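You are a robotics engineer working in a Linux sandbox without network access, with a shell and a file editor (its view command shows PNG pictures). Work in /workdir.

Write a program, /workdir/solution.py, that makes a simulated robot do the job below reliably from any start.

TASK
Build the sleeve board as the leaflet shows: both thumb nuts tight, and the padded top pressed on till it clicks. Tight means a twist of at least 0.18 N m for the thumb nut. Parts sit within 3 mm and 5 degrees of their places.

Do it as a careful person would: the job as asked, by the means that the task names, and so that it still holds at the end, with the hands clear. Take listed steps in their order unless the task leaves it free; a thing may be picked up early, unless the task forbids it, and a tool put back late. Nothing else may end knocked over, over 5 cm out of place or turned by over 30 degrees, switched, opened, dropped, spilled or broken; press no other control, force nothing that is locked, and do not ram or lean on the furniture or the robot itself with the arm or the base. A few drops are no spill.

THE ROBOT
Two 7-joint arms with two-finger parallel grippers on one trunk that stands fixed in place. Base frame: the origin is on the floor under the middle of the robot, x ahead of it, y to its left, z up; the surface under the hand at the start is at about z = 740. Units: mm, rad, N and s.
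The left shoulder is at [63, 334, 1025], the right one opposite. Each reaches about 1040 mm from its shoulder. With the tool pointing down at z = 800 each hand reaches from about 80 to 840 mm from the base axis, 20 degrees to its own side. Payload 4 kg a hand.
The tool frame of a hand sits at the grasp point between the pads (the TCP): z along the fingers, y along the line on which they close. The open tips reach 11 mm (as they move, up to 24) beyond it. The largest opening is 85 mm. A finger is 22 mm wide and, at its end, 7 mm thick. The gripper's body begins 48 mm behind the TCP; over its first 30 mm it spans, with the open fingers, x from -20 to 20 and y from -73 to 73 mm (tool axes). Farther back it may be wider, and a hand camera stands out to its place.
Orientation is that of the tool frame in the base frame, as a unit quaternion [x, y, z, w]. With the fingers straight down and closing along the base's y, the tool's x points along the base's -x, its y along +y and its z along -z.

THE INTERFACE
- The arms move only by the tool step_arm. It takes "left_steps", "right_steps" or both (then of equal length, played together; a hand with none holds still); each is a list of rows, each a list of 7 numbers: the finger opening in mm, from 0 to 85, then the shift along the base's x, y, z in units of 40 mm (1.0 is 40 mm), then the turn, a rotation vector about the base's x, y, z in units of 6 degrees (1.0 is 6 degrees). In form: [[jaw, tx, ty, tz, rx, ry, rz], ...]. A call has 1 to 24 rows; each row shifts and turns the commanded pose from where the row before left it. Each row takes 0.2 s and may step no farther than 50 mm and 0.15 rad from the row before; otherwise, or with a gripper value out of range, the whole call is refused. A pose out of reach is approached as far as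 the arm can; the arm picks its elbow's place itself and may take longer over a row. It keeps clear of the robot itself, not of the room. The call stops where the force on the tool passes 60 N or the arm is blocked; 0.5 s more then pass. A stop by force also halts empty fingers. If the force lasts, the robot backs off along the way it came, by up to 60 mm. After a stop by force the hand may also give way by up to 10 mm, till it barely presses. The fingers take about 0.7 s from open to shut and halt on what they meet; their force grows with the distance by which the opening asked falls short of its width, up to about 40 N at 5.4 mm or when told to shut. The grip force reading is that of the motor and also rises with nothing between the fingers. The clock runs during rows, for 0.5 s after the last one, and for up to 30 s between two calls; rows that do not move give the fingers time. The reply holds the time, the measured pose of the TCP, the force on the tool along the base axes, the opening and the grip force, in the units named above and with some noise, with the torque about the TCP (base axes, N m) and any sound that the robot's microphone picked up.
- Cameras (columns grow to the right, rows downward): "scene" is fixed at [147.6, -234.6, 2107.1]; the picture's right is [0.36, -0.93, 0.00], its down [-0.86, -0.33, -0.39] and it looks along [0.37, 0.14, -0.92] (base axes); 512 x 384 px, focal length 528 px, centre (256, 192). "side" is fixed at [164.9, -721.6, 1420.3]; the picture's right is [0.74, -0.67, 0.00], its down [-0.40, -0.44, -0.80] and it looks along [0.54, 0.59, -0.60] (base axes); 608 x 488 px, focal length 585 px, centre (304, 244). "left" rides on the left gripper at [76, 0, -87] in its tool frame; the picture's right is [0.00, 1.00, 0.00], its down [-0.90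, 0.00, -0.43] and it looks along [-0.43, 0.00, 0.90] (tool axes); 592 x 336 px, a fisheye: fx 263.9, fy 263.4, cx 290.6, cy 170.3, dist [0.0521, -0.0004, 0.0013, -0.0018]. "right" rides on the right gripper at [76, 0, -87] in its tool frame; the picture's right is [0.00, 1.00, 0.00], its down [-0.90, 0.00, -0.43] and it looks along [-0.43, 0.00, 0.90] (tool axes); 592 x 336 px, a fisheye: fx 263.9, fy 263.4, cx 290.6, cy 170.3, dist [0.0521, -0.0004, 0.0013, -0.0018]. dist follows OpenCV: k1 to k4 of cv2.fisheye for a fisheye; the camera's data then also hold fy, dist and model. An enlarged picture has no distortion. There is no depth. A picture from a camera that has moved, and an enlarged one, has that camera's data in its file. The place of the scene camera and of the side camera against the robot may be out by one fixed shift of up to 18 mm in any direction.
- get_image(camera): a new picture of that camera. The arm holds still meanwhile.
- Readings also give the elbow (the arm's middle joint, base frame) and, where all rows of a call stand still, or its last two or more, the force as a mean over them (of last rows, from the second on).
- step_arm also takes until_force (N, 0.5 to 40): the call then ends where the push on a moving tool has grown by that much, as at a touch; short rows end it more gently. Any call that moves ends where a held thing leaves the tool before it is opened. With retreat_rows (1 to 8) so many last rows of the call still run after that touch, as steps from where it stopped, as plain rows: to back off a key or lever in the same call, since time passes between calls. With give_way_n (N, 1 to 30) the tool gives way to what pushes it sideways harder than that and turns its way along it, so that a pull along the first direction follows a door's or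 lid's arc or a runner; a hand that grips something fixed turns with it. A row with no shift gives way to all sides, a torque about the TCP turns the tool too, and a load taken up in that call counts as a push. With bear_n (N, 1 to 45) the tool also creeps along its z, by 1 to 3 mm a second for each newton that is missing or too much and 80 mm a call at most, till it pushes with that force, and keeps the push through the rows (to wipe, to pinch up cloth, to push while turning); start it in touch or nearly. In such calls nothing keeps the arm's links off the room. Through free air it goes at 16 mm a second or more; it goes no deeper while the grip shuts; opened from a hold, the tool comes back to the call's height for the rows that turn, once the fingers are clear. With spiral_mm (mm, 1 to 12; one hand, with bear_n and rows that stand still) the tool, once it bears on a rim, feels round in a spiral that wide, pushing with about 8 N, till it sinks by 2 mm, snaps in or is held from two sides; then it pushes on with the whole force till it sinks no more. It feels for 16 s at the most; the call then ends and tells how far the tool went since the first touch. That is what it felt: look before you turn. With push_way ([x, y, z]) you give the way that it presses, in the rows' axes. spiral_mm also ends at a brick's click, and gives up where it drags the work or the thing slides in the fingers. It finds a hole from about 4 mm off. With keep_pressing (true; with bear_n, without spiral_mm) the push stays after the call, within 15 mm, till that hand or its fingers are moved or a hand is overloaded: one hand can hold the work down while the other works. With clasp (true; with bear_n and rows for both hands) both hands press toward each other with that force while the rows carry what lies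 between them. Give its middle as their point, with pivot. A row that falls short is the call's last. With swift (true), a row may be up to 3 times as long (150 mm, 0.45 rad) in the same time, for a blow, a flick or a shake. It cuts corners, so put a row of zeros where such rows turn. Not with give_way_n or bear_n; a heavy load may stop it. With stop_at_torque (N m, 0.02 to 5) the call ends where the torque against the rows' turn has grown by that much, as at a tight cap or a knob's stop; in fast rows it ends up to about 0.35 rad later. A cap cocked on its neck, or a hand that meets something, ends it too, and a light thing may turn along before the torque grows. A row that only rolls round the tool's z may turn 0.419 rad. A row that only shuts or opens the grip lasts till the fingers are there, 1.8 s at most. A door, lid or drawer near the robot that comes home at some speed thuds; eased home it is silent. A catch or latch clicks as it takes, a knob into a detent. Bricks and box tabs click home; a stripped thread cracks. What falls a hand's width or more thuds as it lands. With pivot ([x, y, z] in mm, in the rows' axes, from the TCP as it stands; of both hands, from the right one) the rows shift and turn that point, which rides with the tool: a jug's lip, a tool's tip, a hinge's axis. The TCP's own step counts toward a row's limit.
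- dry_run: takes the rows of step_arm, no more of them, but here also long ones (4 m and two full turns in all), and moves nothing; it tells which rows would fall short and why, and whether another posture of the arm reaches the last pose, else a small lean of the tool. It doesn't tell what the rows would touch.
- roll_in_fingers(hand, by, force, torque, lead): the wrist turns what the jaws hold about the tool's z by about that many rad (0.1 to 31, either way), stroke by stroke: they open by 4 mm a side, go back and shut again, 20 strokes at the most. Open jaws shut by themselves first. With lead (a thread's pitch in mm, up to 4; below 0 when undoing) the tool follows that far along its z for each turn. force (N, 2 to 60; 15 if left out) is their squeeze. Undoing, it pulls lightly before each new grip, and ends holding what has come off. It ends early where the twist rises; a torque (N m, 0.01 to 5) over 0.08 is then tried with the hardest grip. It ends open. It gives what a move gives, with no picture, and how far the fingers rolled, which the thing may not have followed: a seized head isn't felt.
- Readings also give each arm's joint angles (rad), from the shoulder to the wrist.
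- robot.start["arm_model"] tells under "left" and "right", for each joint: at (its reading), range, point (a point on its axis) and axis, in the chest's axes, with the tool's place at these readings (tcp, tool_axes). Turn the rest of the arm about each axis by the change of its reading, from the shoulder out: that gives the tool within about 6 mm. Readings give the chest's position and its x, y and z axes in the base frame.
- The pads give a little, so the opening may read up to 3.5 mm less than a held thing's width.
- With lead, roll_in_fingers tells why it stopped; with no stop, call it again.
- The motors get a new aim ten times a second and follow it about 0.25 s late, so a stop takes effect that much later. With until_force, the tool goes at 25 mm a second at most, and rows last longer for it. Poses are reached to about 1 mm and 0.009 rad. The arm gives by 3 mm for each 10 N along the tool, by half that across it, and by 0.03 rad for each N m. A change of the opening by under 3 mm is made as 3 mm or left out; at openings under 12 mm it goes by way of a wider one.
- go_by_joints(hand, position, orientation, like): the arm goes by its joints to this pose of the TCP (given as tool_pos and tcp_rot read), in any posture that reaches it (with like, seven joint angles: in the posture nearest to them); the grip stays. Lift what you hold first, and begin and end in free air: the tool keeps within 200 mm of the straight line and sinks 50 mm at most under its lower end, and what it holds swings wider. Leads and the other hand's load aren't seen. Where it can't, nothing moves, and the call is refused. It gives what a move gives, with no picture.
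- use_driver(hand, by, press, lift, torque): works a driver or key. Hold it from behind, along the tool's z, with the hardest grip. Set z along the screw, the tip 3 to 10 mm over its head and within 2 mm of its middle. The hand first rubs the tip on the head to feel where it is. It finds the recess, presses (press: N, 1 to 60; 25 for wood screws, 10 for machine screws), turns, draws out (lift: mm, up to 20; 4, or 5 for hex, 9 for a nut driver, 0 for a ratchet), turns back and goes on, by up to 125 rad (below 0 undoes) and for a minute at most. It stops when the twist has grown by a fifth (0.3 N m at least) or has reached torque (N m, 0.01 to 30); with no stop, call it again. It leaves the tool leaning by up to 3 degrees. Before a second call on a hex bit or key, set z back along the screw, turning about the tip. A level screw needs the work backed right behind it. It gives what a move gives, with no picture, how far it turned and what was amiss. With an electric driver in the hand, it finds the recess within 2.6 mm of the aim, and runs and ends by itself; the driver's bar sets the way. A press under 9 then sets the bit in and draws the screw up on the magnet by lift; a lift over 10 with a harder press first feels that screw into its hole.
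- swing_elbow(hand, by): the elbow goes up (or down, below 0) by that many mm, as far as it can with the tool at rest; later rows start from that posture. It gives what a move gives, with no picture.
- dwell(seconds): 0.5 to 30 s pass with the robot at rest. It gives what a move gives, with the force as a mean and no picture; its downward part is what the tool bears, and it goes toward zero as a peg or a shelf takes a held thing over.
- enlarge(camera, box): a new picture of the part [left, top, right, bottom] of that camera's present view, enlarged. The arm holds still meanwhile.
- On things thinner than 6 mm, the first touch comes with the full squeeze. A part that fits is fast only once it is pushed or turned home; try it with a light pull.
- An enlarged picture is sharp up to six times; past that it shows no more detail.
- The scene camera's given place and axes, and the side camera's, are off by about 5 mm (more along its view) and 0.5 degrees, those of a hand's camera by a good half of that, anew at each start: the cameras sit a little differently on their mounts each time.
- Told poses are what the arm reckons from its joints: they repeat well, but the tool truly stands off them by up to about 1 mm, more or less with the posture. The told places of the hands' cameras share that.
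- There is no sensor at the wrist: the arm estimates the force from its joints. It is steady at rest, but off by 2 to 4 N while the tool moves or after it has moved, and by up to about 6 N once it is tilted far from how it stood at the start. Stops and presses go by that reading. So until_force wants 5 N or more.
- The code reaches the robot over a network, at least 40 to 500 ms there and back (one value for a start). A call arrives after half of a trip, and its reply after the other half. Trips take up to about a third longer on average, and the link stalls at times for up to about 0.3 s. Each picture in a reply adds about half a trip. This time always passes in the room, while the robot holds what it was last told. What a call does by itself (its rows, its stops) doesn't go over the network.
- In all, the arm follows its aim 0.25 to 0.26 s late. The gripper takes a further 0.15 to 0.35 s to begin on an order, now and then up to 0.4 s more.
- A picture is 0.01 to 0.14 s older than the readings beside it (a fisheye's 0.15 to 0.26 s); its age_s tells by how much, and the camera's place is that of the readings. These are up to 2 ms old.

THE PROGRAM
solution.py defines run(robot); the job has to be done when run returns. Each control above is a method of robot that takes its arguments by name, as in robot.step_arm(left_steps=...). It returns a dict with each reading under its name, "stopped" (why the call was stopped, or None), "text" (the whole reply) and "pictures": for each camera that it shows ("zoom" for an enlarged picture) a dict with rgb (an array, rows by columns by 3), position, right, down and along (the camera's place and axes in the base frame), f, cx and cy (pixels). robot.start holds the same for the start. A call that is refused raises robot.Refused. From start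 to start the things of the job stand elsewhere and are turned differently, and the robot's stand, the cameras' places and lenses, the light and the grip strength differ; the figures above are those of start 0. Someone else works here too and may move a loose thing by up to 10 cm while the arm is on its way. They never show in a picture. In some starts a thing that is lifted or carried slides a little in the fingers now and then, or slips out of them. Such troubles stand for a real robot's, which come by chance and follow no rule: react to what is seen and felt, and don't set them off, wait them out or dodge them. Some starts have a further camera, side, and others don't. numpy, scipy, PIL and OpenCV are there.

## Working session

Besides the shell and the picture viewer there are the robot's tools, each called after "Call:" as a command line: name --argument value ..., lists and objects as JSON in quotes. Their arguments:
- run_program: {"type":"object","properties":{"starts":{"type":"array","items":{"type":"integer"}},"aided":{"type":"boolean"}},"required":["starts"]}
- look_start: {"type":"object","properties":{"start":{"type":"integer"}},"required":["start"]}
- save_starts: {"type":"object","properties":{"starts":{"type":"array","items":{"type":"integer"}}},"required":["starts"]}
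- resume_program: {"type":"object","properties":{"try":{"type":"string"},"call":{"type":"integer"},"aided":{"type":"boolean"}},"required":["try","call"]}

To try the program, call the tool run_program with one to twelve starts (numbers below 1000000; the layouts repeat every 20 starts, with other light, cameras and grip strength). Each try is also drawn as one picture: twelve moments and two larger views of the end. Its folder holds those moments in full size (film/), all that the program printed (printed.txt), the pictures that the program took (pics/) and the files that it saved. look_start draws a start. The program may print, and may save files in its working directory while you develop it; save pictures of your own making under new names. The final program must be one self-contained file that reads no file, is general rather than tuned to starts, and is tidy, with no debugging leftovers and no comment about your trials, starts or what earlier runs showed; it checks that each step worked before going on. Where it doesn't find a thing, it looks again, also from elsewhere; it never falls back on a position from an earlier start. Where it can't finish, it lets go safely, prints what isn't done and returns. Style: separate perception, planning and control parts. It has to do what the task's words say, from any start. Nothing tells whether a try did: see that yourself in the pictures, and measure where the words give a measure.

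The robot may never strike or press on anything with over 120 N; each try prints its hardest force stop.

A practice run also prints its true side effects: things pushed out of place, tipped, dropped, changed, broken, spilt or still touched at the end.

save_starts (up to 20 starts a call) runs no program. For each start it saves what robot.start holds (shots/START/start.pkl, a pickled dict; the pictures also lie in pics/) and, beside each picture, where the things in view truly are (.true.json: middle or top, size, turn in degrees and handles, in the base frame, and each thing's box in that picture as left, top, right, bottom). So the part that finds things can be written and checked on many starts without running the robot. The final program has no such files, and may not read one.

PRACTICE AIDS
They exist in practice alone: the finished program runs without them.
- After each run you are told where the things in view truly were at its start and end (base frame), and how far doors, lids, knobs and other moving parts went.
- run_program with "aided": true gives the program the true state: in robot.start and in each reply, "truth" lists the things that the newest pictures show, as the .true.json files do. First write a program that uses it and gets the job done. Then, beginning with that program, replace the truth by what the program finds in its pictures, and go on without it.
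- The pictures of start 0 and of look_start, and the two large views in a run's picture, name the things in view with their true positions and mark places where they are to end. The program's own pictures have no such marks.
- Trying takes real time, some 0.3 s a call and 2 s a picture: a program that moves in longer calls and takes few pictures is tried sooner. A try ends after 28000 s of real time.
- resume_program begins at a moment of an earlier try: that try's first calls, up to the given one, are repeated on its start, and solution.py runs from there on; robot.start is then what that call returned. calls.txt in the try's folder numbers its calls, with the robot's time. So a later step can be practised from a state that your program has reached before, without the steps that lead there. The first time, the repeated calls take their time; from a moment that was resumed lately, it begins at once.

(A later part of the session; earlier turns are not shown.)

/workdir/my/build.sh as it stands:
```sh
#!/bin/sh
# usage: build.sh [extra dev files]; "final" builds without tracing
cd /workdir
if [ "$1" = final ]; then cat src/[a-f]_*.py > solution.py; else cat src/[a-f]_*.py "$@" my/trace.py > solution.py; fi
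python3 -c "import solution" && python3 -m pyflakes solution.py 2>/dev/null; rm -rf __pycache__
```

```bash
cd /workdir && ls && wc -l src/* my/*.py my/build.sh
```

```text
my
pics
runs
shots
solution.py
src
start0
  218 src/a_head.py
  216 src/b_fit.py
  134 src/c_spot.py
  116 src/d_plan.py
  246 src/e_hand.py
  334 src/f_job.py
   21 my/cam.py
   35 my/dev.py
   28 my/e1.py
   39 my/e2.py
   13 my/e3.py
  117 my/e4.py
   40 my/lib0.py
   10 my/logmont.py
   13 my/mont.py
   13 my/reach.py
    8 my/show.py
   17 my/t1.py
    9 my/t10.py
   23 my/t2.py
   16 my/t3.py
    9 my/t4.py
   24 my/t5.py
    4 my/t6.py
   11 my/t7.py
   13 my/t8.py
    9 my/t9.py
   66 my/trace.py
   15 my/x_torque.py
    5 my/build.sh
 1822 total
```

```bash
cd /workdir && cat src/a_head.py src/b_fit.py
```

```text
"""Builds the sleeve board: posts, arm, washers, thumb nuts and padded top, in the leaflet's order.

The file has four parts: geometry (frames and the shapes of the parts), perception (finding and
measuring parts in pictures), planning (reach, grips and free room) and control (the hands and
the steps of the job). Lengths are in mm and angles in rad.
"""
import itertools
from contextlib import suppress
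from functools import partial

import cv2
import numpy as np
from scipy.optimize import least_squares
from scipy.spatial.transform import Rotation

# ======================================================================================
# Geometry
# ======================================================================================

UP = np.array([0.0, 0.0, 1.0])

TABLE_Z = 740.0
TRAY_Z = TABLE_Z + 6.0
PIN_Z = TABLE_Z + 14.0          # the washers lie on pins
BATTEN_Z = TABLE_Z + 20.0       # the long parts lie on battens
BASE_Z = TABLE_Z + 18.0
POST_Z = BASE_Z + 76.5
ARM_Z = POST_Z + 14.0
WASHER_Z = ARM_Z + 3.0
NUT_Z = WASHER_Z + 13.0
TOP_Z = ARM_Z + 26.0
BOLT_Z = TABLE_Z + 127.0

BOLTS_ON_BASE = (15.0, 130.0)   # along each board, from its middle towards its wide end
BOLT_HOLES = (17.5, 132.5)
PEG_HOLES = (74.5, -117.5)
PEG_LENGTH = 10.0
CLEAR_Z = TOP_Z + 12.0          # what is carried above this height clears all on the table
PITCH = 1.0


def wrap(angle):
    return (angle + np.pi) % (2 * np.pi) - np.pi


def direction(yaw):
    return np.array([np.cos(yaw), np.sin(yaw), 0.0])


def turn(vector):
    return Rotation.from_rotvec(vector).as_matrix()


def turn_between(first, second):
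    """The rotation vector that takes the axes `first` to the axes `second`."""
    return Rotation.from_matrix(second @ first.T).as_rotvec()


class Pose:
    """A rigid frame: its origin `at`, and its `axes` as columns."""

    def __init__(self, at, axes=None):
        self.at = np.array(at, float)
        self.axes = np.eye(3) if axes is None else np.array(axes, float)

    @staticmethod
    def level(at, yaw=0.0):
        return Pose(at, turn(yaw * UP))

    def __matmul__(self, other):
        return Pose(self.point(other.at), self.axes @ other.axes)

    def inverse(self):
        return Pose(-self.axes.T @ self.at, self.axes.T)

    def point(self, local):
        return np.asarray(local, float) @ self.axes.T + self.at

    def local(self, point):
        return (np.asarray(point, float) - self.at) @ self.axes

    def shifted(self, shift):
        return Pose(self.at + shift, self.axes)

    def at_height(self, z):
        return Pose([self.at[0], self.at[1], z], self.axes)

    def along(self, x, z):
        """The point at x along this frame, set to the height z."""
        return np.r_[self.point([x, 0, 0])[:2], z]

    def moved(self, twist):
        """Shifted by twist[:3] and turned about its origin by twist[3:]."""
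        return Pose(self.at + twist[:3], turn(twist[3:]) @ self.axes)

    @property
    def yaw(self):
        return np.arctan2(self.axes[1, 0], self.axes[0, 0])

    @property
    def tilt(self):
        return np.arccos(np.clip(self.axes[2, 2], -1, 1))


def pose_through(points, stations, z):
    """The level pose at height z that has these two points at these places along its x."""
    way = (points[1] - points[0]) * np.sign(stations[1] - stations[0])
    yaw = np.arctan2(way[1], way[0])
    return Pose.level(np.mean(points, 0) - np.mean(stations) * direction(yaw), yaw).at_height(z)


def ring(radius, z, count, x=0.0):
    """Points and tangents of a level circle."""
    angle = np.linspace(0, 2 * np.pi, count, endpoint=False)
    cos, sin = np.cos(angle), np.sin(angle)
    return np.c_[x + radius * cos, radius * sin, np.full(count, z)], np.c_[-sin, cos, 0 * cos]


class Round:
    """A turned part. Its origin is the middle of its top face.

    `rings` are the (radius, z) of edges that are seen all round from above, `skirts` those of
    which only the near half is seen, and `walls` the (radius, z, z) of its cylinders.
    """
    tint = None

    def __init__(self, name, radius, height, rings, skirts=(), walls=()):
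        self.name, self.radius, self.height = name, radius, height
        self.rings, self.skirts, self.walls = rings, skirts, walls

    def edges(self, eye):
        """Points and tangents of the edges seen from `eye`, and which are the tinted outline."""
        parts = [ring(r, z, int(24 + 2 * r)) for r, z in self.rings]
        for r, z in self.skirts:
            points, tangents = ring(r, z, int(24 + 2 * r))
            near = points[:, :2] @ eye[:2] > r * r
            parts.append((points[near], tangents[near]))
        distance, bearing = np.hypot(eye[0], eye[1]), np.arctan2(eye[1], eye[0])
        for r, upper, lower in self.walls:
            if distance > 1.5 * r:
                z = np.arange(upper, lower, -max(1.0, (upper - lower) / 14))
                for side in (-1, 1):
                    foot = r * direction(bearing + side * np.arccos(r / distance))
                    parts.append((foot + np.outer(z, UP), np.tile(UP, (len(z), 1))))
        points, tangents = (np.vstack(column) for column in zip(*parts))
        return points, tangents, np.zeros(len(points), bool)


class Board:
    """A long part with rounded corners. Its origin is the middle of its top face, x to its wide end.

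    `profile` lists the (inset, z) of its side from top to bottom, `holes` their (x, radius),
    and `tint` weighs the log colours so that the board stands out from what is round it.
    """

    def __init__(self, name, length, widths, corners, profile, tint, holes=()):
        self.name, self.length, self.widths, self.holes = name, length, widths, holes
        self.profile, self.tint = np.array(profile, float), np.array(tint, np.float32)
        self.height = -self.profile[-1, 1]
        self.outline, self.normals = self._trace(corners)

    def width_at(self, x):
        return np.interp(x, [-self.length / 2, self.length / 2], self.widths)

    def outside(self, pose, points):
        """How far points lie outside the board at this pose, seen from above; below zero inside."""
        x, y = np.moveaxis(pose.local(points)[..., :2], -1, 0)
        return np.maximum(np.abs(x) - self.length / 2, np.abs(y) - self.width_at(x) / 2)

    def _trace(self, corners, spacing=4.0):
        taper = np.arctan((self.widths[1] - self.widths[0]) / 2 / self.length)
        narrow, wide = corners
        x_narrow, x_wide = narrow - self.length / 2, self.length / 2 - wide
        y_narrow, y_wide = self.width_at(x_narrow) / 2 - narrow, self.width_at(x_wide) / 2 - wide
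        side = np.pi / 2 + taper
        arcs = [(x_wide, y_wide, wide, 0, side), (x_narrow, y_narrow, narrow, side, np.pi),
                (x_narrow, -y_narrow, narrow, np.pi, 2 * np.pi - side),
                (x_wide, -y_wide, wide, -side, 0)]
        knots = []
        for x, y, r, start, end in arcs + arcs[:1]:
            knots += [(x + r * np.cos(a), y + r * np.sin(a), np.cos(a), np.sin(a))
                      for a in np.linspace(start, end, 24)]
        knots = np.array(knots[:4 * 24 + 1])
        run = np.r_[0, np.cumsum(np.linalg.norm(np.diff(knots[:, :2], axis=0), axis=1))]
        even = np.column_stack([np.interp(np.arange(0, run[-1], spacing), run, k) for k in knots.T])
        return even[:, :2], even[:, 2:]

    def edges(self, eye):
        """Points and tangents of the edges seen from `eye`, and which are the tinted outline."""
        outward = ((self.outline - eye[:2]) * self.normals).sum(1)
        slope = (outward[:, None] - self.profile[:, 0]) / (eye[2] - self.profile[:, 1])
        inset, z = self.profile[slope.argmax(1)].T
        parts = [(np.c_[self.outline - inset[:, None] * self.normals, z],
                  np.c_[-self.normals[:, 1], self.normals[:, 0], 0 * z])]
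        parts += [ring(r, 0.0, 20, x) for x, r in self.holes]
        points, tangents = (np.vstack(column) for column in zip(*parts))
        return points, tangents, np.arange(len(points)) < len(z)


WOODEN = (1.0, -1.0, 0.0)
BLUE = (-0.8, 0.0, 0.8)

POST = Round("post", 18.0, 75.0, rings=[(17.2, 0), (18, -0.8), (5.6, 0), (3.6, -2)],
             skirts=[(18, -12), (18, -74.2)], walls=[(18, -1, -12), (18, -64, -74)])
WASHER = Round("washer", 12.0, 3.0, rings=[(11.6, 0), (4.1, 0), (3.5, -0.6)], skirts=[(12, -2.6)])
NUT = Round("thumb nut", 13.0, 13.0, rings=[(12, 0), (13, -1), (4.35, 0), (3.35, -1)],
            skirts=[(13, -12)], walls=[(13, -1, -12)])
BOLT = Round("bolt", 3.0, 20.0, rings=[(2, 0), (3, -1)], walls=[(3, -1.5, -16)])
BOLT_HOLE = Round("bolt hole", 3.55, 0.0, rings=[(3.55, 0)])
PEG_HOLE = Round("peg hole", 4.25, 0.0, rings=[(4.25, 0)])
BASE = Board("base", 340.0, (110.0, 110.0), (20.0, 20.0), [(1, 0), (0, -1), (0, -18)], WOODEN)
ARM = Board("arm", 365.0, (45.0, 70.0), (20.0, 22.0), [(1, 0), (0, -1), (0, -14)], WOODEN,
            holes=[(x, BOLT_HOLE.radius) for x in BOLT_HOLES] + [(x, PEG_HOLE.radius) for x in PEG_HOLES])
TOP = Board("padded top", 365.0, (45.0, 70.0), (20.0, 22.0), [(5, 0), (0, -6), (0, -26)], BLUE)

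LYING_Z = {POST: TRAY_Z + POST.height, WASHER: PIN_Z + WASHER.height, NUT: TRAY_Z + NUT.height,
           ARM: BATTEN_Z + ARM.height, TOP: BATTEN_Z + TOP.height}
SEATED_Z = {POST: POST_Z, ARM: ARM_Z, WASHER: WASHER_Z, NUT: NUT_Z, TOP: TOP_Z}

# ======================================================================================
# Perception
# ======================================================================================


class View:
    """A picture with its camera.

    `mount` is how the camera truly sits against its told place, `table_colour` the hue that the
    table has in this camera, and `blockers` are (pose, low, high) boxes that stand in the way.
    """

    def __init__(self, picture, mount=None, table_colour=None, blockers=()):
        self.picture, self.blockers = picture, list(blockers)
        self.told = Pose(picture["position"],
                         np.column_stack([picture[k] for k in ("right", "down", "along")]))
        self.camera = self.told if mount is None else self.told @ mount
        self.rgb = np.asarray(picture["rgb"], np.float32)
        self.log = np.log(self.rgb + 15.0)
        self.table_colour = table_colour
        self._tensors = {}

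    def project(self, points):
        """Pixel coordinates of points; those behind the camera fall far outside the picture."""
        lens, local = self.picture, self.camera.local(points)
        if lens.get("model") == "fisheye":
            off = np.hypot(local[..., 0], local[..., 1]) + 1e-9
            angle = np.arctan2(off, local[..., 2])
            bent = angle * np.polyval(np.r_[lens["dist"][::-1], 1.0], angle ** 2)
            flat = local[..., :2] * (bent / off)[..., None]
            flat[angle > 1.1] = 99.0
        else:
            flat = local[..., :2] / np.maximum(local[..., 2:], 1e-3)
        return flat * (lens["f"], lens.get("fy", lens["f"])) + (lens["cx"] - 0.5, lens["cy"] - 0.5)

    def inside(self, pixels, margin=0.0):
        rows, columns = self.rgb.shape[:2]
        return ((pixels >= margin) & (pixels <= np.array([columns, rows]) - 1 - margin)).all(-1)

    def sees(self, points, margin=0.0):
        """Which points lie in the picture with no blocker before them."""
        seen = self.inside(self.project(points), margin)
        for pose, low, high in self.blockers:
            eye = pose.local(self.camera.at)
            ray = pose.local(points) - eye + 1e-9
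            first, second = (low - eye) / ray, (high - eye) / ray
            enter, leave = np.minimum(first, second).max(-1), np.maximum(first, second).min(-1)
            seen &= ~((enter < leave) & (leave > 0) & (enter < 1))
        return seen

    def scale(self, point):
        """Pixels to a millimetre at this point."""
        return self.picture["f"] / np.linalg.norm(point - self.camera.at)

    def hues(self, points):
        """Redness (red over green), warmth (green over blue) and lightness, against the table's."""
        red, green, blue = np.moveaxis(sample(self.log, self.project(points)), -1, 0)
        hues = np.stack([red - green, green - blue, (red + green + blue) / 3], -1)
        if self.table_colour is None:
            table = level_grid([550, 0, TABLE_Z], (250, 500), 10).reshape(-1, 3)
            self.table_colour = np.zeros(3)
            found = self.hues(table[self.sees(table)])
            self.table_colour = np.median(found[found[:, 0] < np.percentile(found[:, 0], 50)], 0)
        return hues - self.table_colour

    def tensor(self, blur):
        """The colour gradient's tensor (xx, xy, yy) at every pixel."""
        if blur not in self._tensors:
            self._tensors[blur] = gradient_tensor(self.log, blur)
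        return self._tensors[blur]


def sample(image, pixels):
    shape = pixels.shape[:-1]
    flat = np.clip(pixels, -1e4, 1e4).astype(np.float32).reshape(-1, 2)
    count, width = len(flat), 1024
    flat = np.pad(flat, ((0, -count % width), (0, 0))).reshape(-1, width, 2)
    values = cv2.remap(image, flat, None, cv2.INTER_LINEAR, borderMode=cv2.BORDER_REPLICATE)
    return values.reshape(flat.shape[0] * width, -1)[:count].reshape(shape + image.shape[2:])


def gradient_tensor(image, blur):
    """Scaled so that a sharp step of height h gives about h squared across it."""
    smooth = cv2.GaussianBlur(image, (0, 0), blur)
    gx, gy = (cv2.Sobel(smooth, -1, 1 - k, k, scale=2.5 * np.hypot(blur, 1.0) / 8) for k in (0, 1))
    return np.dstack([(gx * gx).mean(2), (gx * gy).mean(2), (gy * gy).mean(2)])


def edge_pixels(view, shape, pose):
    """The shape's edges at this pose: points, their pixels and image normals, and outline flags."""
    points, tangents, outline = shape.edges(pose.local(view.camera.at))
    points, tangents = pose.point(points), tangents @ pose.axes.T
    pixels = view.project(points)
    along = view.project(points + 0.1 * tangents) - pixels
    along /= np.linalg.norm(along, axis=1, keepdims=True) + 1e-12
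    return points, pixels, np.c_[-along[:, 1], along[:, 0]], outline


def search(view, shape, pose, shifts, blur, keep=1):
    """The best of the shifted poses, by how well the shape's edges lie on the picture's."""
    points, _, normals, _ = edge_pixels(view, shape, pose)
    pixels = view.project(points + shifts[:, None])
    xx, xy, yy = np.moveaxis(sample(view.tensor(blur), pixels), -1, 0)
    across = xx * normals[:, 0] ** 2 + 2 * xy * normals.prod(1) + yy * normals[:, 1] ** 2
    contrast = np.maximum(2 * across - xx - yy, 0) ** 0.5
    score = (contrast / (contrast + 0.12) * view.inside(pixels)).mean(1)
    best = []
    for _ in range(keep):
        best.append(shifts[score.argmax()])
        score[np.linalg.norm(shifts - best[-1], axis=1) < 1.5] = -1
    return [pose.shifted(shift) for shift in best]


def nearest_edges(view, shape, pixels, normals, outline, reach):
    """For each edge point: how far along its normal the picture's edge lies, and its contrast."""
    step = 0.5
    offsets = np.arange(-reach - 3, reach + 3 + step, step)
    sideways = np.c_[normals[:, 1], -normals[:, 0]]
    line = pixels[:, None] + offsets[:, None] * normals[:, None]
    colour = np.mean([sample(view.rgb, line + k * sideways[:, None]) for k in (-1.5, 0, 1.5)], 0)
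    rise = (colour[:, 4:] - colour[:, :-4])[:, 4:-4]
    level = (colour[:, 12:] + colour[:, :-12]).mean(2) / 2 + 15.0
    slope = np.sqrt((rise ** 2).mean(2))
    contrast = slope / level
    if shape.tint is not None:
        tint = np.log(colour + 15.0) @ shape.tint
        drop = tint[:, :-12] - tint[:, 12:]
        contrast = np.where(outline[:, None], contrast * np.clip(drop / 0.05 - 0.4, 0, 1), contrast)
    offsets = offsets[6:-6]
    before, here, after = slope[:, :-2], slope[:, 1:-1], slope[:, 2:]
    peak = (here >= before) & (here > after)
    contrast = contrast[:, 1:-1] * peak
    merit = contrast / (contrast + 0.15) * np.exp(-(offsets[1:-1] / reach) ** 2)
    rows, best = np.arange(len(pixels)), merit.argmax(1)
    bend = np.minimum(before + after - 2 * here, -1e-6)[rows, best]
    fine = np.clip((before - after)[rows, best] / (2 * bend), -1, 1)
    return offsets[1:-1][best] + step * fine, contrast[rows, best]


def refine(view, shape, pose, freedom, reaches=(6, 4, 3, 2, 2), prior=None):
    """Fits the shape to the picture's edges. Returns its pose and the share of edges that agree.

    Each row of `freedom` is a twist by which the pose may well differ from `prior`.
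    """
    prior = prior or pose
    amounts = np.linalg.lstsq(
        freedom.T, np.r_[pose.at - prior.at, turn_between(prior.axes, pose.axes)], rcond=None)[0]
    for reach in tuple(reaches) + (None,):
        pose = prior.moved(amounts @ freedom)
        points, pixels, normals, outline = edge_pixels(view, shape, pose)
        seen = view.sees(points, 4)
        if seen.sum() < 15:
            return pose, 0.0
        points, pixels, normals, outline = points[seen], pixels[seen], normals[seen], outline[seen]
        gaps, contrast = nearest_edges(view, shape, pixels, normals, outline, reach or 2)
        if reach is None:
            return pose, float(np.mean((np.abs(gaps) < 1.2) & (contrast > 0.04)))
        nudged = [points + 1e-2 * (t[:3] + np.cross(t[3:], points - pose.at)) for t in freedom]
        slopes = np.column_stack([((view.project(p) - pixels) * normals).sum(1) for p in nudged]) * 1e2
        change = np.zeros(len(freedom))
        for tolerance in (reach, reach / 2, reach / 4):
            weights = contrast ** 2 / (contrast ** 2 + 0.08 ** 2)
            weights = weights / (1 + ((gaps - slopes @ change) / tolerance) ** 2) ** 2
            change = np.linalg.solve(slopes.T * weights @ slopes + np.eye(len(freedom)),
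                                     slopes.T * weights @ gaps - amounts)
        amounts = amounts + change


def freedom(x=0.0, y=0.0, z=0.0, roll=0.0, pitch=0.0, yaw=0.0, axes=np.eye(3)):
    """Twists along and about these axes, each as large as the doubt about it."""
    twists = np.kron(np.eye(2), axes.T) * np.array([x, y, z, roll, pitch, yaw])[:, None]
    return twists[twists.any(1)]


def grid(step, first, second):
    """Shifts that fill the parallelogram spanned by plus and minus two vectors."""
    spans = [np.linspace(-1, 1, 2 * int(np.linalg.norm(v) / step) + 1)[:, None] * v
             for v in (np.asarray(first, float), np.asarray(second, float))]
    return (spans[0][:, None] + spans[1]).reshape(-1, 3)


def measure_upright(view, shape, guess, doubt, z_doubt=1.0):
    """Measures an upright round part whose top lies within `doubt` of `guess`."""
    blur = 1.5 if doubt * view.scale(guess) < 60 else 2.5
    shifts = grid(1.2 * blur / view.scale(guess), [doubt, 0, 0], [0, doubt, 0])
    free = freedom(x=doubt, y=doubt, z=z_doubt)
    fits = [refine(view, shape, start, free) for start in search(view, shape, Pose(guess), shifts, blur, 2)]
    return max(fits, key=lambda fit: fit[1])


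def solve_mount(sightings, heights):
    """How a hand camera sits, from marks of known height seen from several sides.

    A sighting is (told camera pose, mark number, the mark in the camera's frame).
    Returns the mount, the marks' places and the miss of each sighting in mm.
    """
    def mount_of(x):
        return Pose(x[:3], turn(x[3:6]))

    def misses(x):
        marks = x[7:].reshape(-1, 3)
        found = np.array([(told @ mount_of(x)).local(marks[k]) for told, k, _ in sightings])
        return np.cross(found, rays)

    def residuals(x):
        return np.r_[misses(x).ravel() / 0.15, x[:3] / 3.0, x[3:6] / 0.006, x[6] / 0.5,
                     (x[9::3] - heights - x[6]) / 0.3]

    rays = np.array([seen / np.linalg.norm(seen) for _, _, seen in sightings])
    places = np.zeros((len(heights), 3))
    for told, k, seen in sightings:
        places[k] = told.point(seen)
    x = least_squares(residuals, np.r_[np.zeros(7), places.ravel()], loss="soft_l1", x_scale="jac").x
    return mount_of(x), x[7:].reshape(-1, 3), np.linalg.norm(misses(x), axis=1)
```

```bash
cd /workdir && cat src/c_spot.py src/d_plan.py
```

```text
def level_grid(middle, half, step):
    """Points of a level plane: rows along x and columns along y."""
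    x, y = (np.arange(-(h // step), h // step + 1) * step for h in half)
    return np.dstack(np.meshgrid(x, y, [0.0], indexing="ij")) + np.asarray(middle, float)


def is_wood(hues):
    return (np.abs(hues[..., 0] - 0.32) < 0.14) & (np.abs(hues[..., 1] - 0.33) < 0.22)


def is_table(hues):
    return (np.abs(hues[..., 0]) < 0.09) & (np.abs(hues[..., 1]) < 0.11) & (hues[..., 2] > -0.7)


def is_cloth(hues):
    return (hues[..., 1] + 0.12 * np.minimum(-hues[..., 2], 0.5) < -0.21) & (hues[..., 2] > -0.9)


def peaks(score, count, apart):
    """The places of the highest peaks, at least `apart` cells from each other."""
    score = score.copy()
    for _ in range(count):
        row, column = np.unravel_index(score.argmax(), score.shape)
        yield score[row, column], row, column
        cv2.circle(score, (int(column), int(row)), int(apart), -9.0, -1)


def spot_board(view, shape, z, base=None, step=4.0):
    """Where a board of this shape lies best in a wide picture, with a score of up to 1.

    The wood of the `base`, where that is given, is not taken for the board's.
    """
    points = level_grid([620, 0, z], (520, 800), step)
    hues = cv2.GaussianBlur(view.hues(points).astype(np.float32), (0, 0), 1.0 if shape is TOP else 0.3)
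    evidence = np.where(is_cloth(hues) if shape is TOP else is_wood(hues), 1.0, -1.0)
    evidence = (evidence * view.sees(points)).astype(np.float32)
    if base is not None and shape is ARM:
        evidence[BASE.outside(base, points) < 20] = 0.0
    around = level_grid([0, 0, 0], (200, 200), step)
    best = (-1.0, None)
    for yaw in np.radians(np.arange(0, 180 if shape is BASE else 360, 3)):
        outside = shape.outside(Pose.level([0, 0, 0], yaw), around)
        body, band = outside < 0, (outside > 0) & (outside < 18)
        kernel = (body / body.sum() - band / band.sum()).astype(np.float32) / 2
        score, row, column = next(peaks(cv2.filter2D(evidence, -1, kernel, borderType=0), 1, 1))
        if score > best[0]:
            best = (score, Pose.level(points[row, column], yaw))
    return best[1], float(best[0])


def measure_board(view, shape, guess):
    """Measures a board that lies near `guess`, either way round."""
    free = freedom(x=8, y=8, z=0.7, yaw=0.06)
    fits = [refine(view, shape, guess.moved(np.r_[0, 0, 0, spin * UP]), free, (12, 8, 6, 4, 3, 2, 2))
            for spin in (0, np.pi)]
    return max(fits, key=lambda fit: fit[1])


def spot_round(view, shape, z, middle, half, count, step=1.0):
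    """Places at height z where a picture shows the part's face: two circles, one inside the other."""
    points = level_grid([middle[0], middle[1], z], half, step)
    tensor = gradient_tensor(sample(view.log, view.project(points)), 0.8)
    tensor /= (np.sqrt(tensor[..., 0] + tensor[..., 2]) + 0.15)[..., None] ** 2
    tensor *= view.sees(points)[..., None]
    around = level_grid([0, 0, 0], (shape.radius + 3,) * 2, step)
    radius, twice = np.linalg.norm(around, axis=2), 2 * np.arctan2(around[..., 0], around[..., 1])
    score = 1.0
    for circle in (shape.radius - 0.4, shape.rings[-1][0] + 0.3):
        weight = np.exp(-((radius - circle) / 0.8) ** 2)
        weight /= weight.sum()
        radial = (cv2.filter2D(tensor[..., 0] - tensor[..., 2], -1, weight * np.cos(twice))
                  + cv2.filter2D(2 * tensor[..., 1], -1, weight * np.sin(twice)))
        score = score * np.sqrt(np.maximum(radial, 0))
    return [(float(s), points[row, column]) for s, row, column in peaks(score, count, shape.radius / step)]



def looks_brass(view, top):
    """Whether the part with this top is yellow. Its face may glare white, so its side counts too."""
    face, side = ring(8.5, 0, 24)[0], ring(12.5, -8, 48)[0]
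    side = side[side @ (view.camera.at - top) > np.percentile(side @ (view.camera.at - top), 65)]
    return np.median(view.hues(top + face)[:, 1]) > 0.12 or np.median(view.hues(top + side)[:, 1]) > 0.45


def identify(view, guess, doubt):
    """Which round part lies with its top near `guess`: its shape, pose and the fit's quality."""
    fits = []
    for shape in (POST, WASHER, NUT):
        z = LYING_Z[shape]
        if abs(z - guess[2]) < 20:
            ray = guess - view.camera.at
            pose, quality = measure_upright(view, shape, guess + ray * (z - guess[2]) / ray[2], doubt)
            miscoloured = shape is not POST and looks_brass(view, pose.at) != (shape is NUT)
            fits.append((shape, pose, quality - 0.2 * miscoloured))
    return max(fits, key=lambda fit: fit[2])


def spot_small_parts(view, middle, half):
    """The (shape, top) of the posts, washers and nuts that a picture shows in this area."""
    found = []
    for shape in (POST, WASHER, NUT):
        for score, guess in spot_round(view, shape, LYING_Z[shape], middle, half, 5):
            if score > 0.2 and all(np.linalg.norm(guess - top) > 15 for _, top in found):
                kind, pose, quality = identify(view, guess, 3.0)
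                if quality > 0.6:
                    found.append((kind, pose.at))
    return found


def measure_held(view, shape, hand, held):
    """Measures a part between the fingers, where it may have slid or swivelled from `held`."""
    free = freedom(x=4, y=0.5, z=1.5, roll=0.01, pitch=0.06, yaw=0.02 * (shape is ARM), axes=hand.axes)
    best = refine(view, shape, hand @ held, free)
    shifts = grid(0.5, 14 * hand.axes[:, 0], [0, 0, 0])
    for sink, pitch in itertools.product((0, 4, 8), (0, -0.12, 0.12, -0.25, 0.25)):
        if best[1] > 0.8:
            break
        start = search(view, shape, hand @ Pose(-sink * UP, turn([0, pitch, 0])) @ held, shifts, 2.0)[0]
        best = max(best, refine(view, shape, start, free), key=lambda fit: fit[1])
    return hand.inverse() @ best[0], best[1]


def free_room(view, base):
    """How far each point of the table is from anything but the base. Returns it as a function."""
    seen, _ = measure_board(view, BASE, spot_board(view, BASE, BASE_Z)[0])
    step, half = 4.0, np.array([520.0, 800.0])
    points = level_grid([620, 0, TABLE_Z], half, step)
    shown = points + (seen.at - base.at)
    hues = cv2.GaussianBlur(view.hues(shown).astype(np.float32), (0, 0), 0.8)
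    taken = ~(is_table(hues) & view.sees(shown)) & (BASE.outside(base, points) > 12)
    taken = cv2.morphologyEx(taken.astype(np.uint8), cv2.MORPH_OPEN, np.ones((5, 5), np.uint8))
    room = cv2.distanceTransform(1 - taken, cv2.DIST_L2, 5) * step
    return lambda places: sample(room, ((places - points[0, 0]) / step)[..., 1::-1])

# ======================================================================================
# Planning
# ======================================================================================

# A hand's pose is that of its grasp point, with z up the hand and y along the closing line.
# The hand's camera then sits on the side of -x and looks down towards +x.
TOOL_IN_HAND = np.diag([-1.0, 1.0, -1.0])
WRIST_HEIGHT = 309.5
REACH = 728.0
REST_PLACE = np.array([350.0, 560.0, 1000.0])                       # of the left hand
REST_JOINTS = np.array([-0.67, 0.2, 0.0, 1.85, 0.0, 1.1, 0.0])      # elbow up, no joint near its end


def fingertip_depth(opening):
    """How far the fingertips reach below the grasp point."""
    return np.interp(opening, [0, 24, 36, 60, 80, 85], [24.2, 23.9, 23.0, 19.1, 12.8, 11.0])


def gripper_boxes(opening):
    """The (low, high) corners of boxes that hold the gripper, in the hand's frame."""
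    pad = opening / 2
    side = [([-12, pad - 0.3, -fingertip_depth(opening) - 0.5], [12, pad + 9, 18]),
            ([-16, pad + 3, 8], [16, 75, 48]), ([-21, 0.5 * pad, 26], [21, 75, 48])]
    boxes = [(np.array(low, float), np.array(high, float)) for low, high in side]
    boxes += [(low * [1, -1, 1], high * [1, -1, 1]) for low, high in boxes]
    return boxes + [(np.array([-22.0, -75, 46]), np.array([22.0, 75, 130]))]


def hand_pose(at, yaw, lean=0.0):
    """A positive lean tips the wrist towards the hand's x."""
    return Pose(at, turn(yaw * UP) @ turn([0, lean, 0]))


def hand_yaw(pose):
    return np.arctan2(-pose.axes[0, 1], pose.axes[1, 1])


class Reach:
    """What one arm can reach, and which way its hand is best turned."""

    def __init__(self, shoulder):
        self.shoulder = np.array(shoulder, float)

    def heading(self, point):
        return np.arctan2(point[1] - self.shoulder[1], point[0] - self.shoulder[0])

    def easy_yaw(self, point):
        """The yaw that leaves the last joint in the middle of its range."""
        return self.heading(point) - np.pi

    def excess(self, pose):
        """By how much the pose lies out of reach; below zero within it."""
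        return np.linalg.norm(pose.point(WRIST_HEIGHT * UP) - self.shoulder) - REACH

    def nearest(self, pose):
        """The pose, drawn level towards the shoulder till it is in reach."""
        offset = pose.point(WRIST_HEIGHT * UP) - self.shoulder
        over = np.hypot(*offset[:2]) - np.sqrt(max(REACH ** 2 - offset[2] ** 2, 0))
        return pose.shifted(-max(over, 0) * direction(self.heading(self.shoulder + offset)))

    def ceiling(self, pose):
        """The greatest height to which the pose can rise straight up."""
        offset = pose.point(WRIST_HEIGHT * UP) - self.shoulder
        return pose.at[2] - offset[2] + np.sqrt(max(REACH ** 2 - offset[:2] @ offset[:2], 0))

    def way_up(self, pose, z):
        """Poses that lead from this one to the height z, straight up for as long as the arm can."""
        straight = pose.at_height(max(min(z, self.ceiling(pose)), pose.at[2]))
        return [straight, self.nearest(straight.at_height(z))] if straight.at[2] < z else [straight]

    def survey_pose(self, point, z=1050.0, ahead=40.0):
        """A pose from which the hand's camera has the table round this point in view."""
        yaw = self.easy_yaw(point) + np.copysign(np.pi / 2, self.shoulder[1])
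        return self.nearest(hand_pose(np.r_[point[:2], z] - ahead * direction(yaw), yaw))

    def grip(self, centre, yaw, tips_z, width):
        """The hand's pose round `centre`, with the least lean that leaves it room to lift."""
        sense = np.sign(np.cos(yaw - self.easy_yaw(centre)))
        for lean in sense * np.radians(np.arange(0, 22, 1.0)):
            axis = hand_pose(centre, yaw, lean).axes[:, 2]
            z = tips_z + fingertip_depth(width) * np.cos(lean) + 11 * abs(np.sin(lean))
            pose = hand_pose(centre + axis * (z - centre[2]) / axis[2], yaw, lean)
            if self.ceiling(pose) > z + 45:
                return pose
        return None

    def carrying_yaw(self, top, held):
        """A yaw at which the hand can hold a round part upright with its top at this point."""
        yaws = self.easy_yaw(top) + np.radians([0, 90, -90, 150, -150])
        return min(yaws, key=lambda yaw: max(self.excess(Pose.level(top, yaw) @ held.inverse()), 0))


def is_workable(base, left, right, margin=0.0):
    """Whether the left hand reaches both bolts and the right one can lay boards on this base."""
    over_bolts = [Pose(base.along(x, CLEAR_Z + 62)) for x in BOLTS_ON_BASE]
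    over_middle = Pose(base.along(BOLTS_ON_BASE[0], CLEAR_Z + 32))
    return (max(left.excess(pose) for pose in over_bolts) < -2 - margin
            and right.excess(over_middle) < -25 - margin
            and abs(wrap(base.yaw - right.heading(base.at))) > 0.33 + 0.008 * margin)


def plan_base_move(base, room, left, right):
    """The least twist about the middle bolt that makes the base workable and touches nothing."""
    handle = Pose.level(base.along(BOLTS_ON_BASE[0], BASE_Z), base.yaw)
    grasp = handle.inverse() @ base
    outline = grasp.point(np.c_[BASE.outline[::2], np.zeros(len(BASE.outline[::2]))])
    needed = np.minimum(room(handle.point(outline)) - 3, 20)
    twists = np.array([(x, y, 0, 0, 0, np.radians(spin)) for x, y, spin in itertools.product(
        range(-200, 41, 10), range(-120, 121, 10), range(-42, 43, 6))])
    for twist in twists[np.argsort(np.linalg.norm(twists * [1, 1, 0, 0, 0, 160], axis=1))]:
        if is_workable(handle.moved(twist) @ grasp, left, right, margin=8.0) and all(
                (room(handle.moved(share * twist).point(outline)) >= needed).all()
                for share in np.linspace(0.1, 1, 10)):
            return twist
    return None
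```

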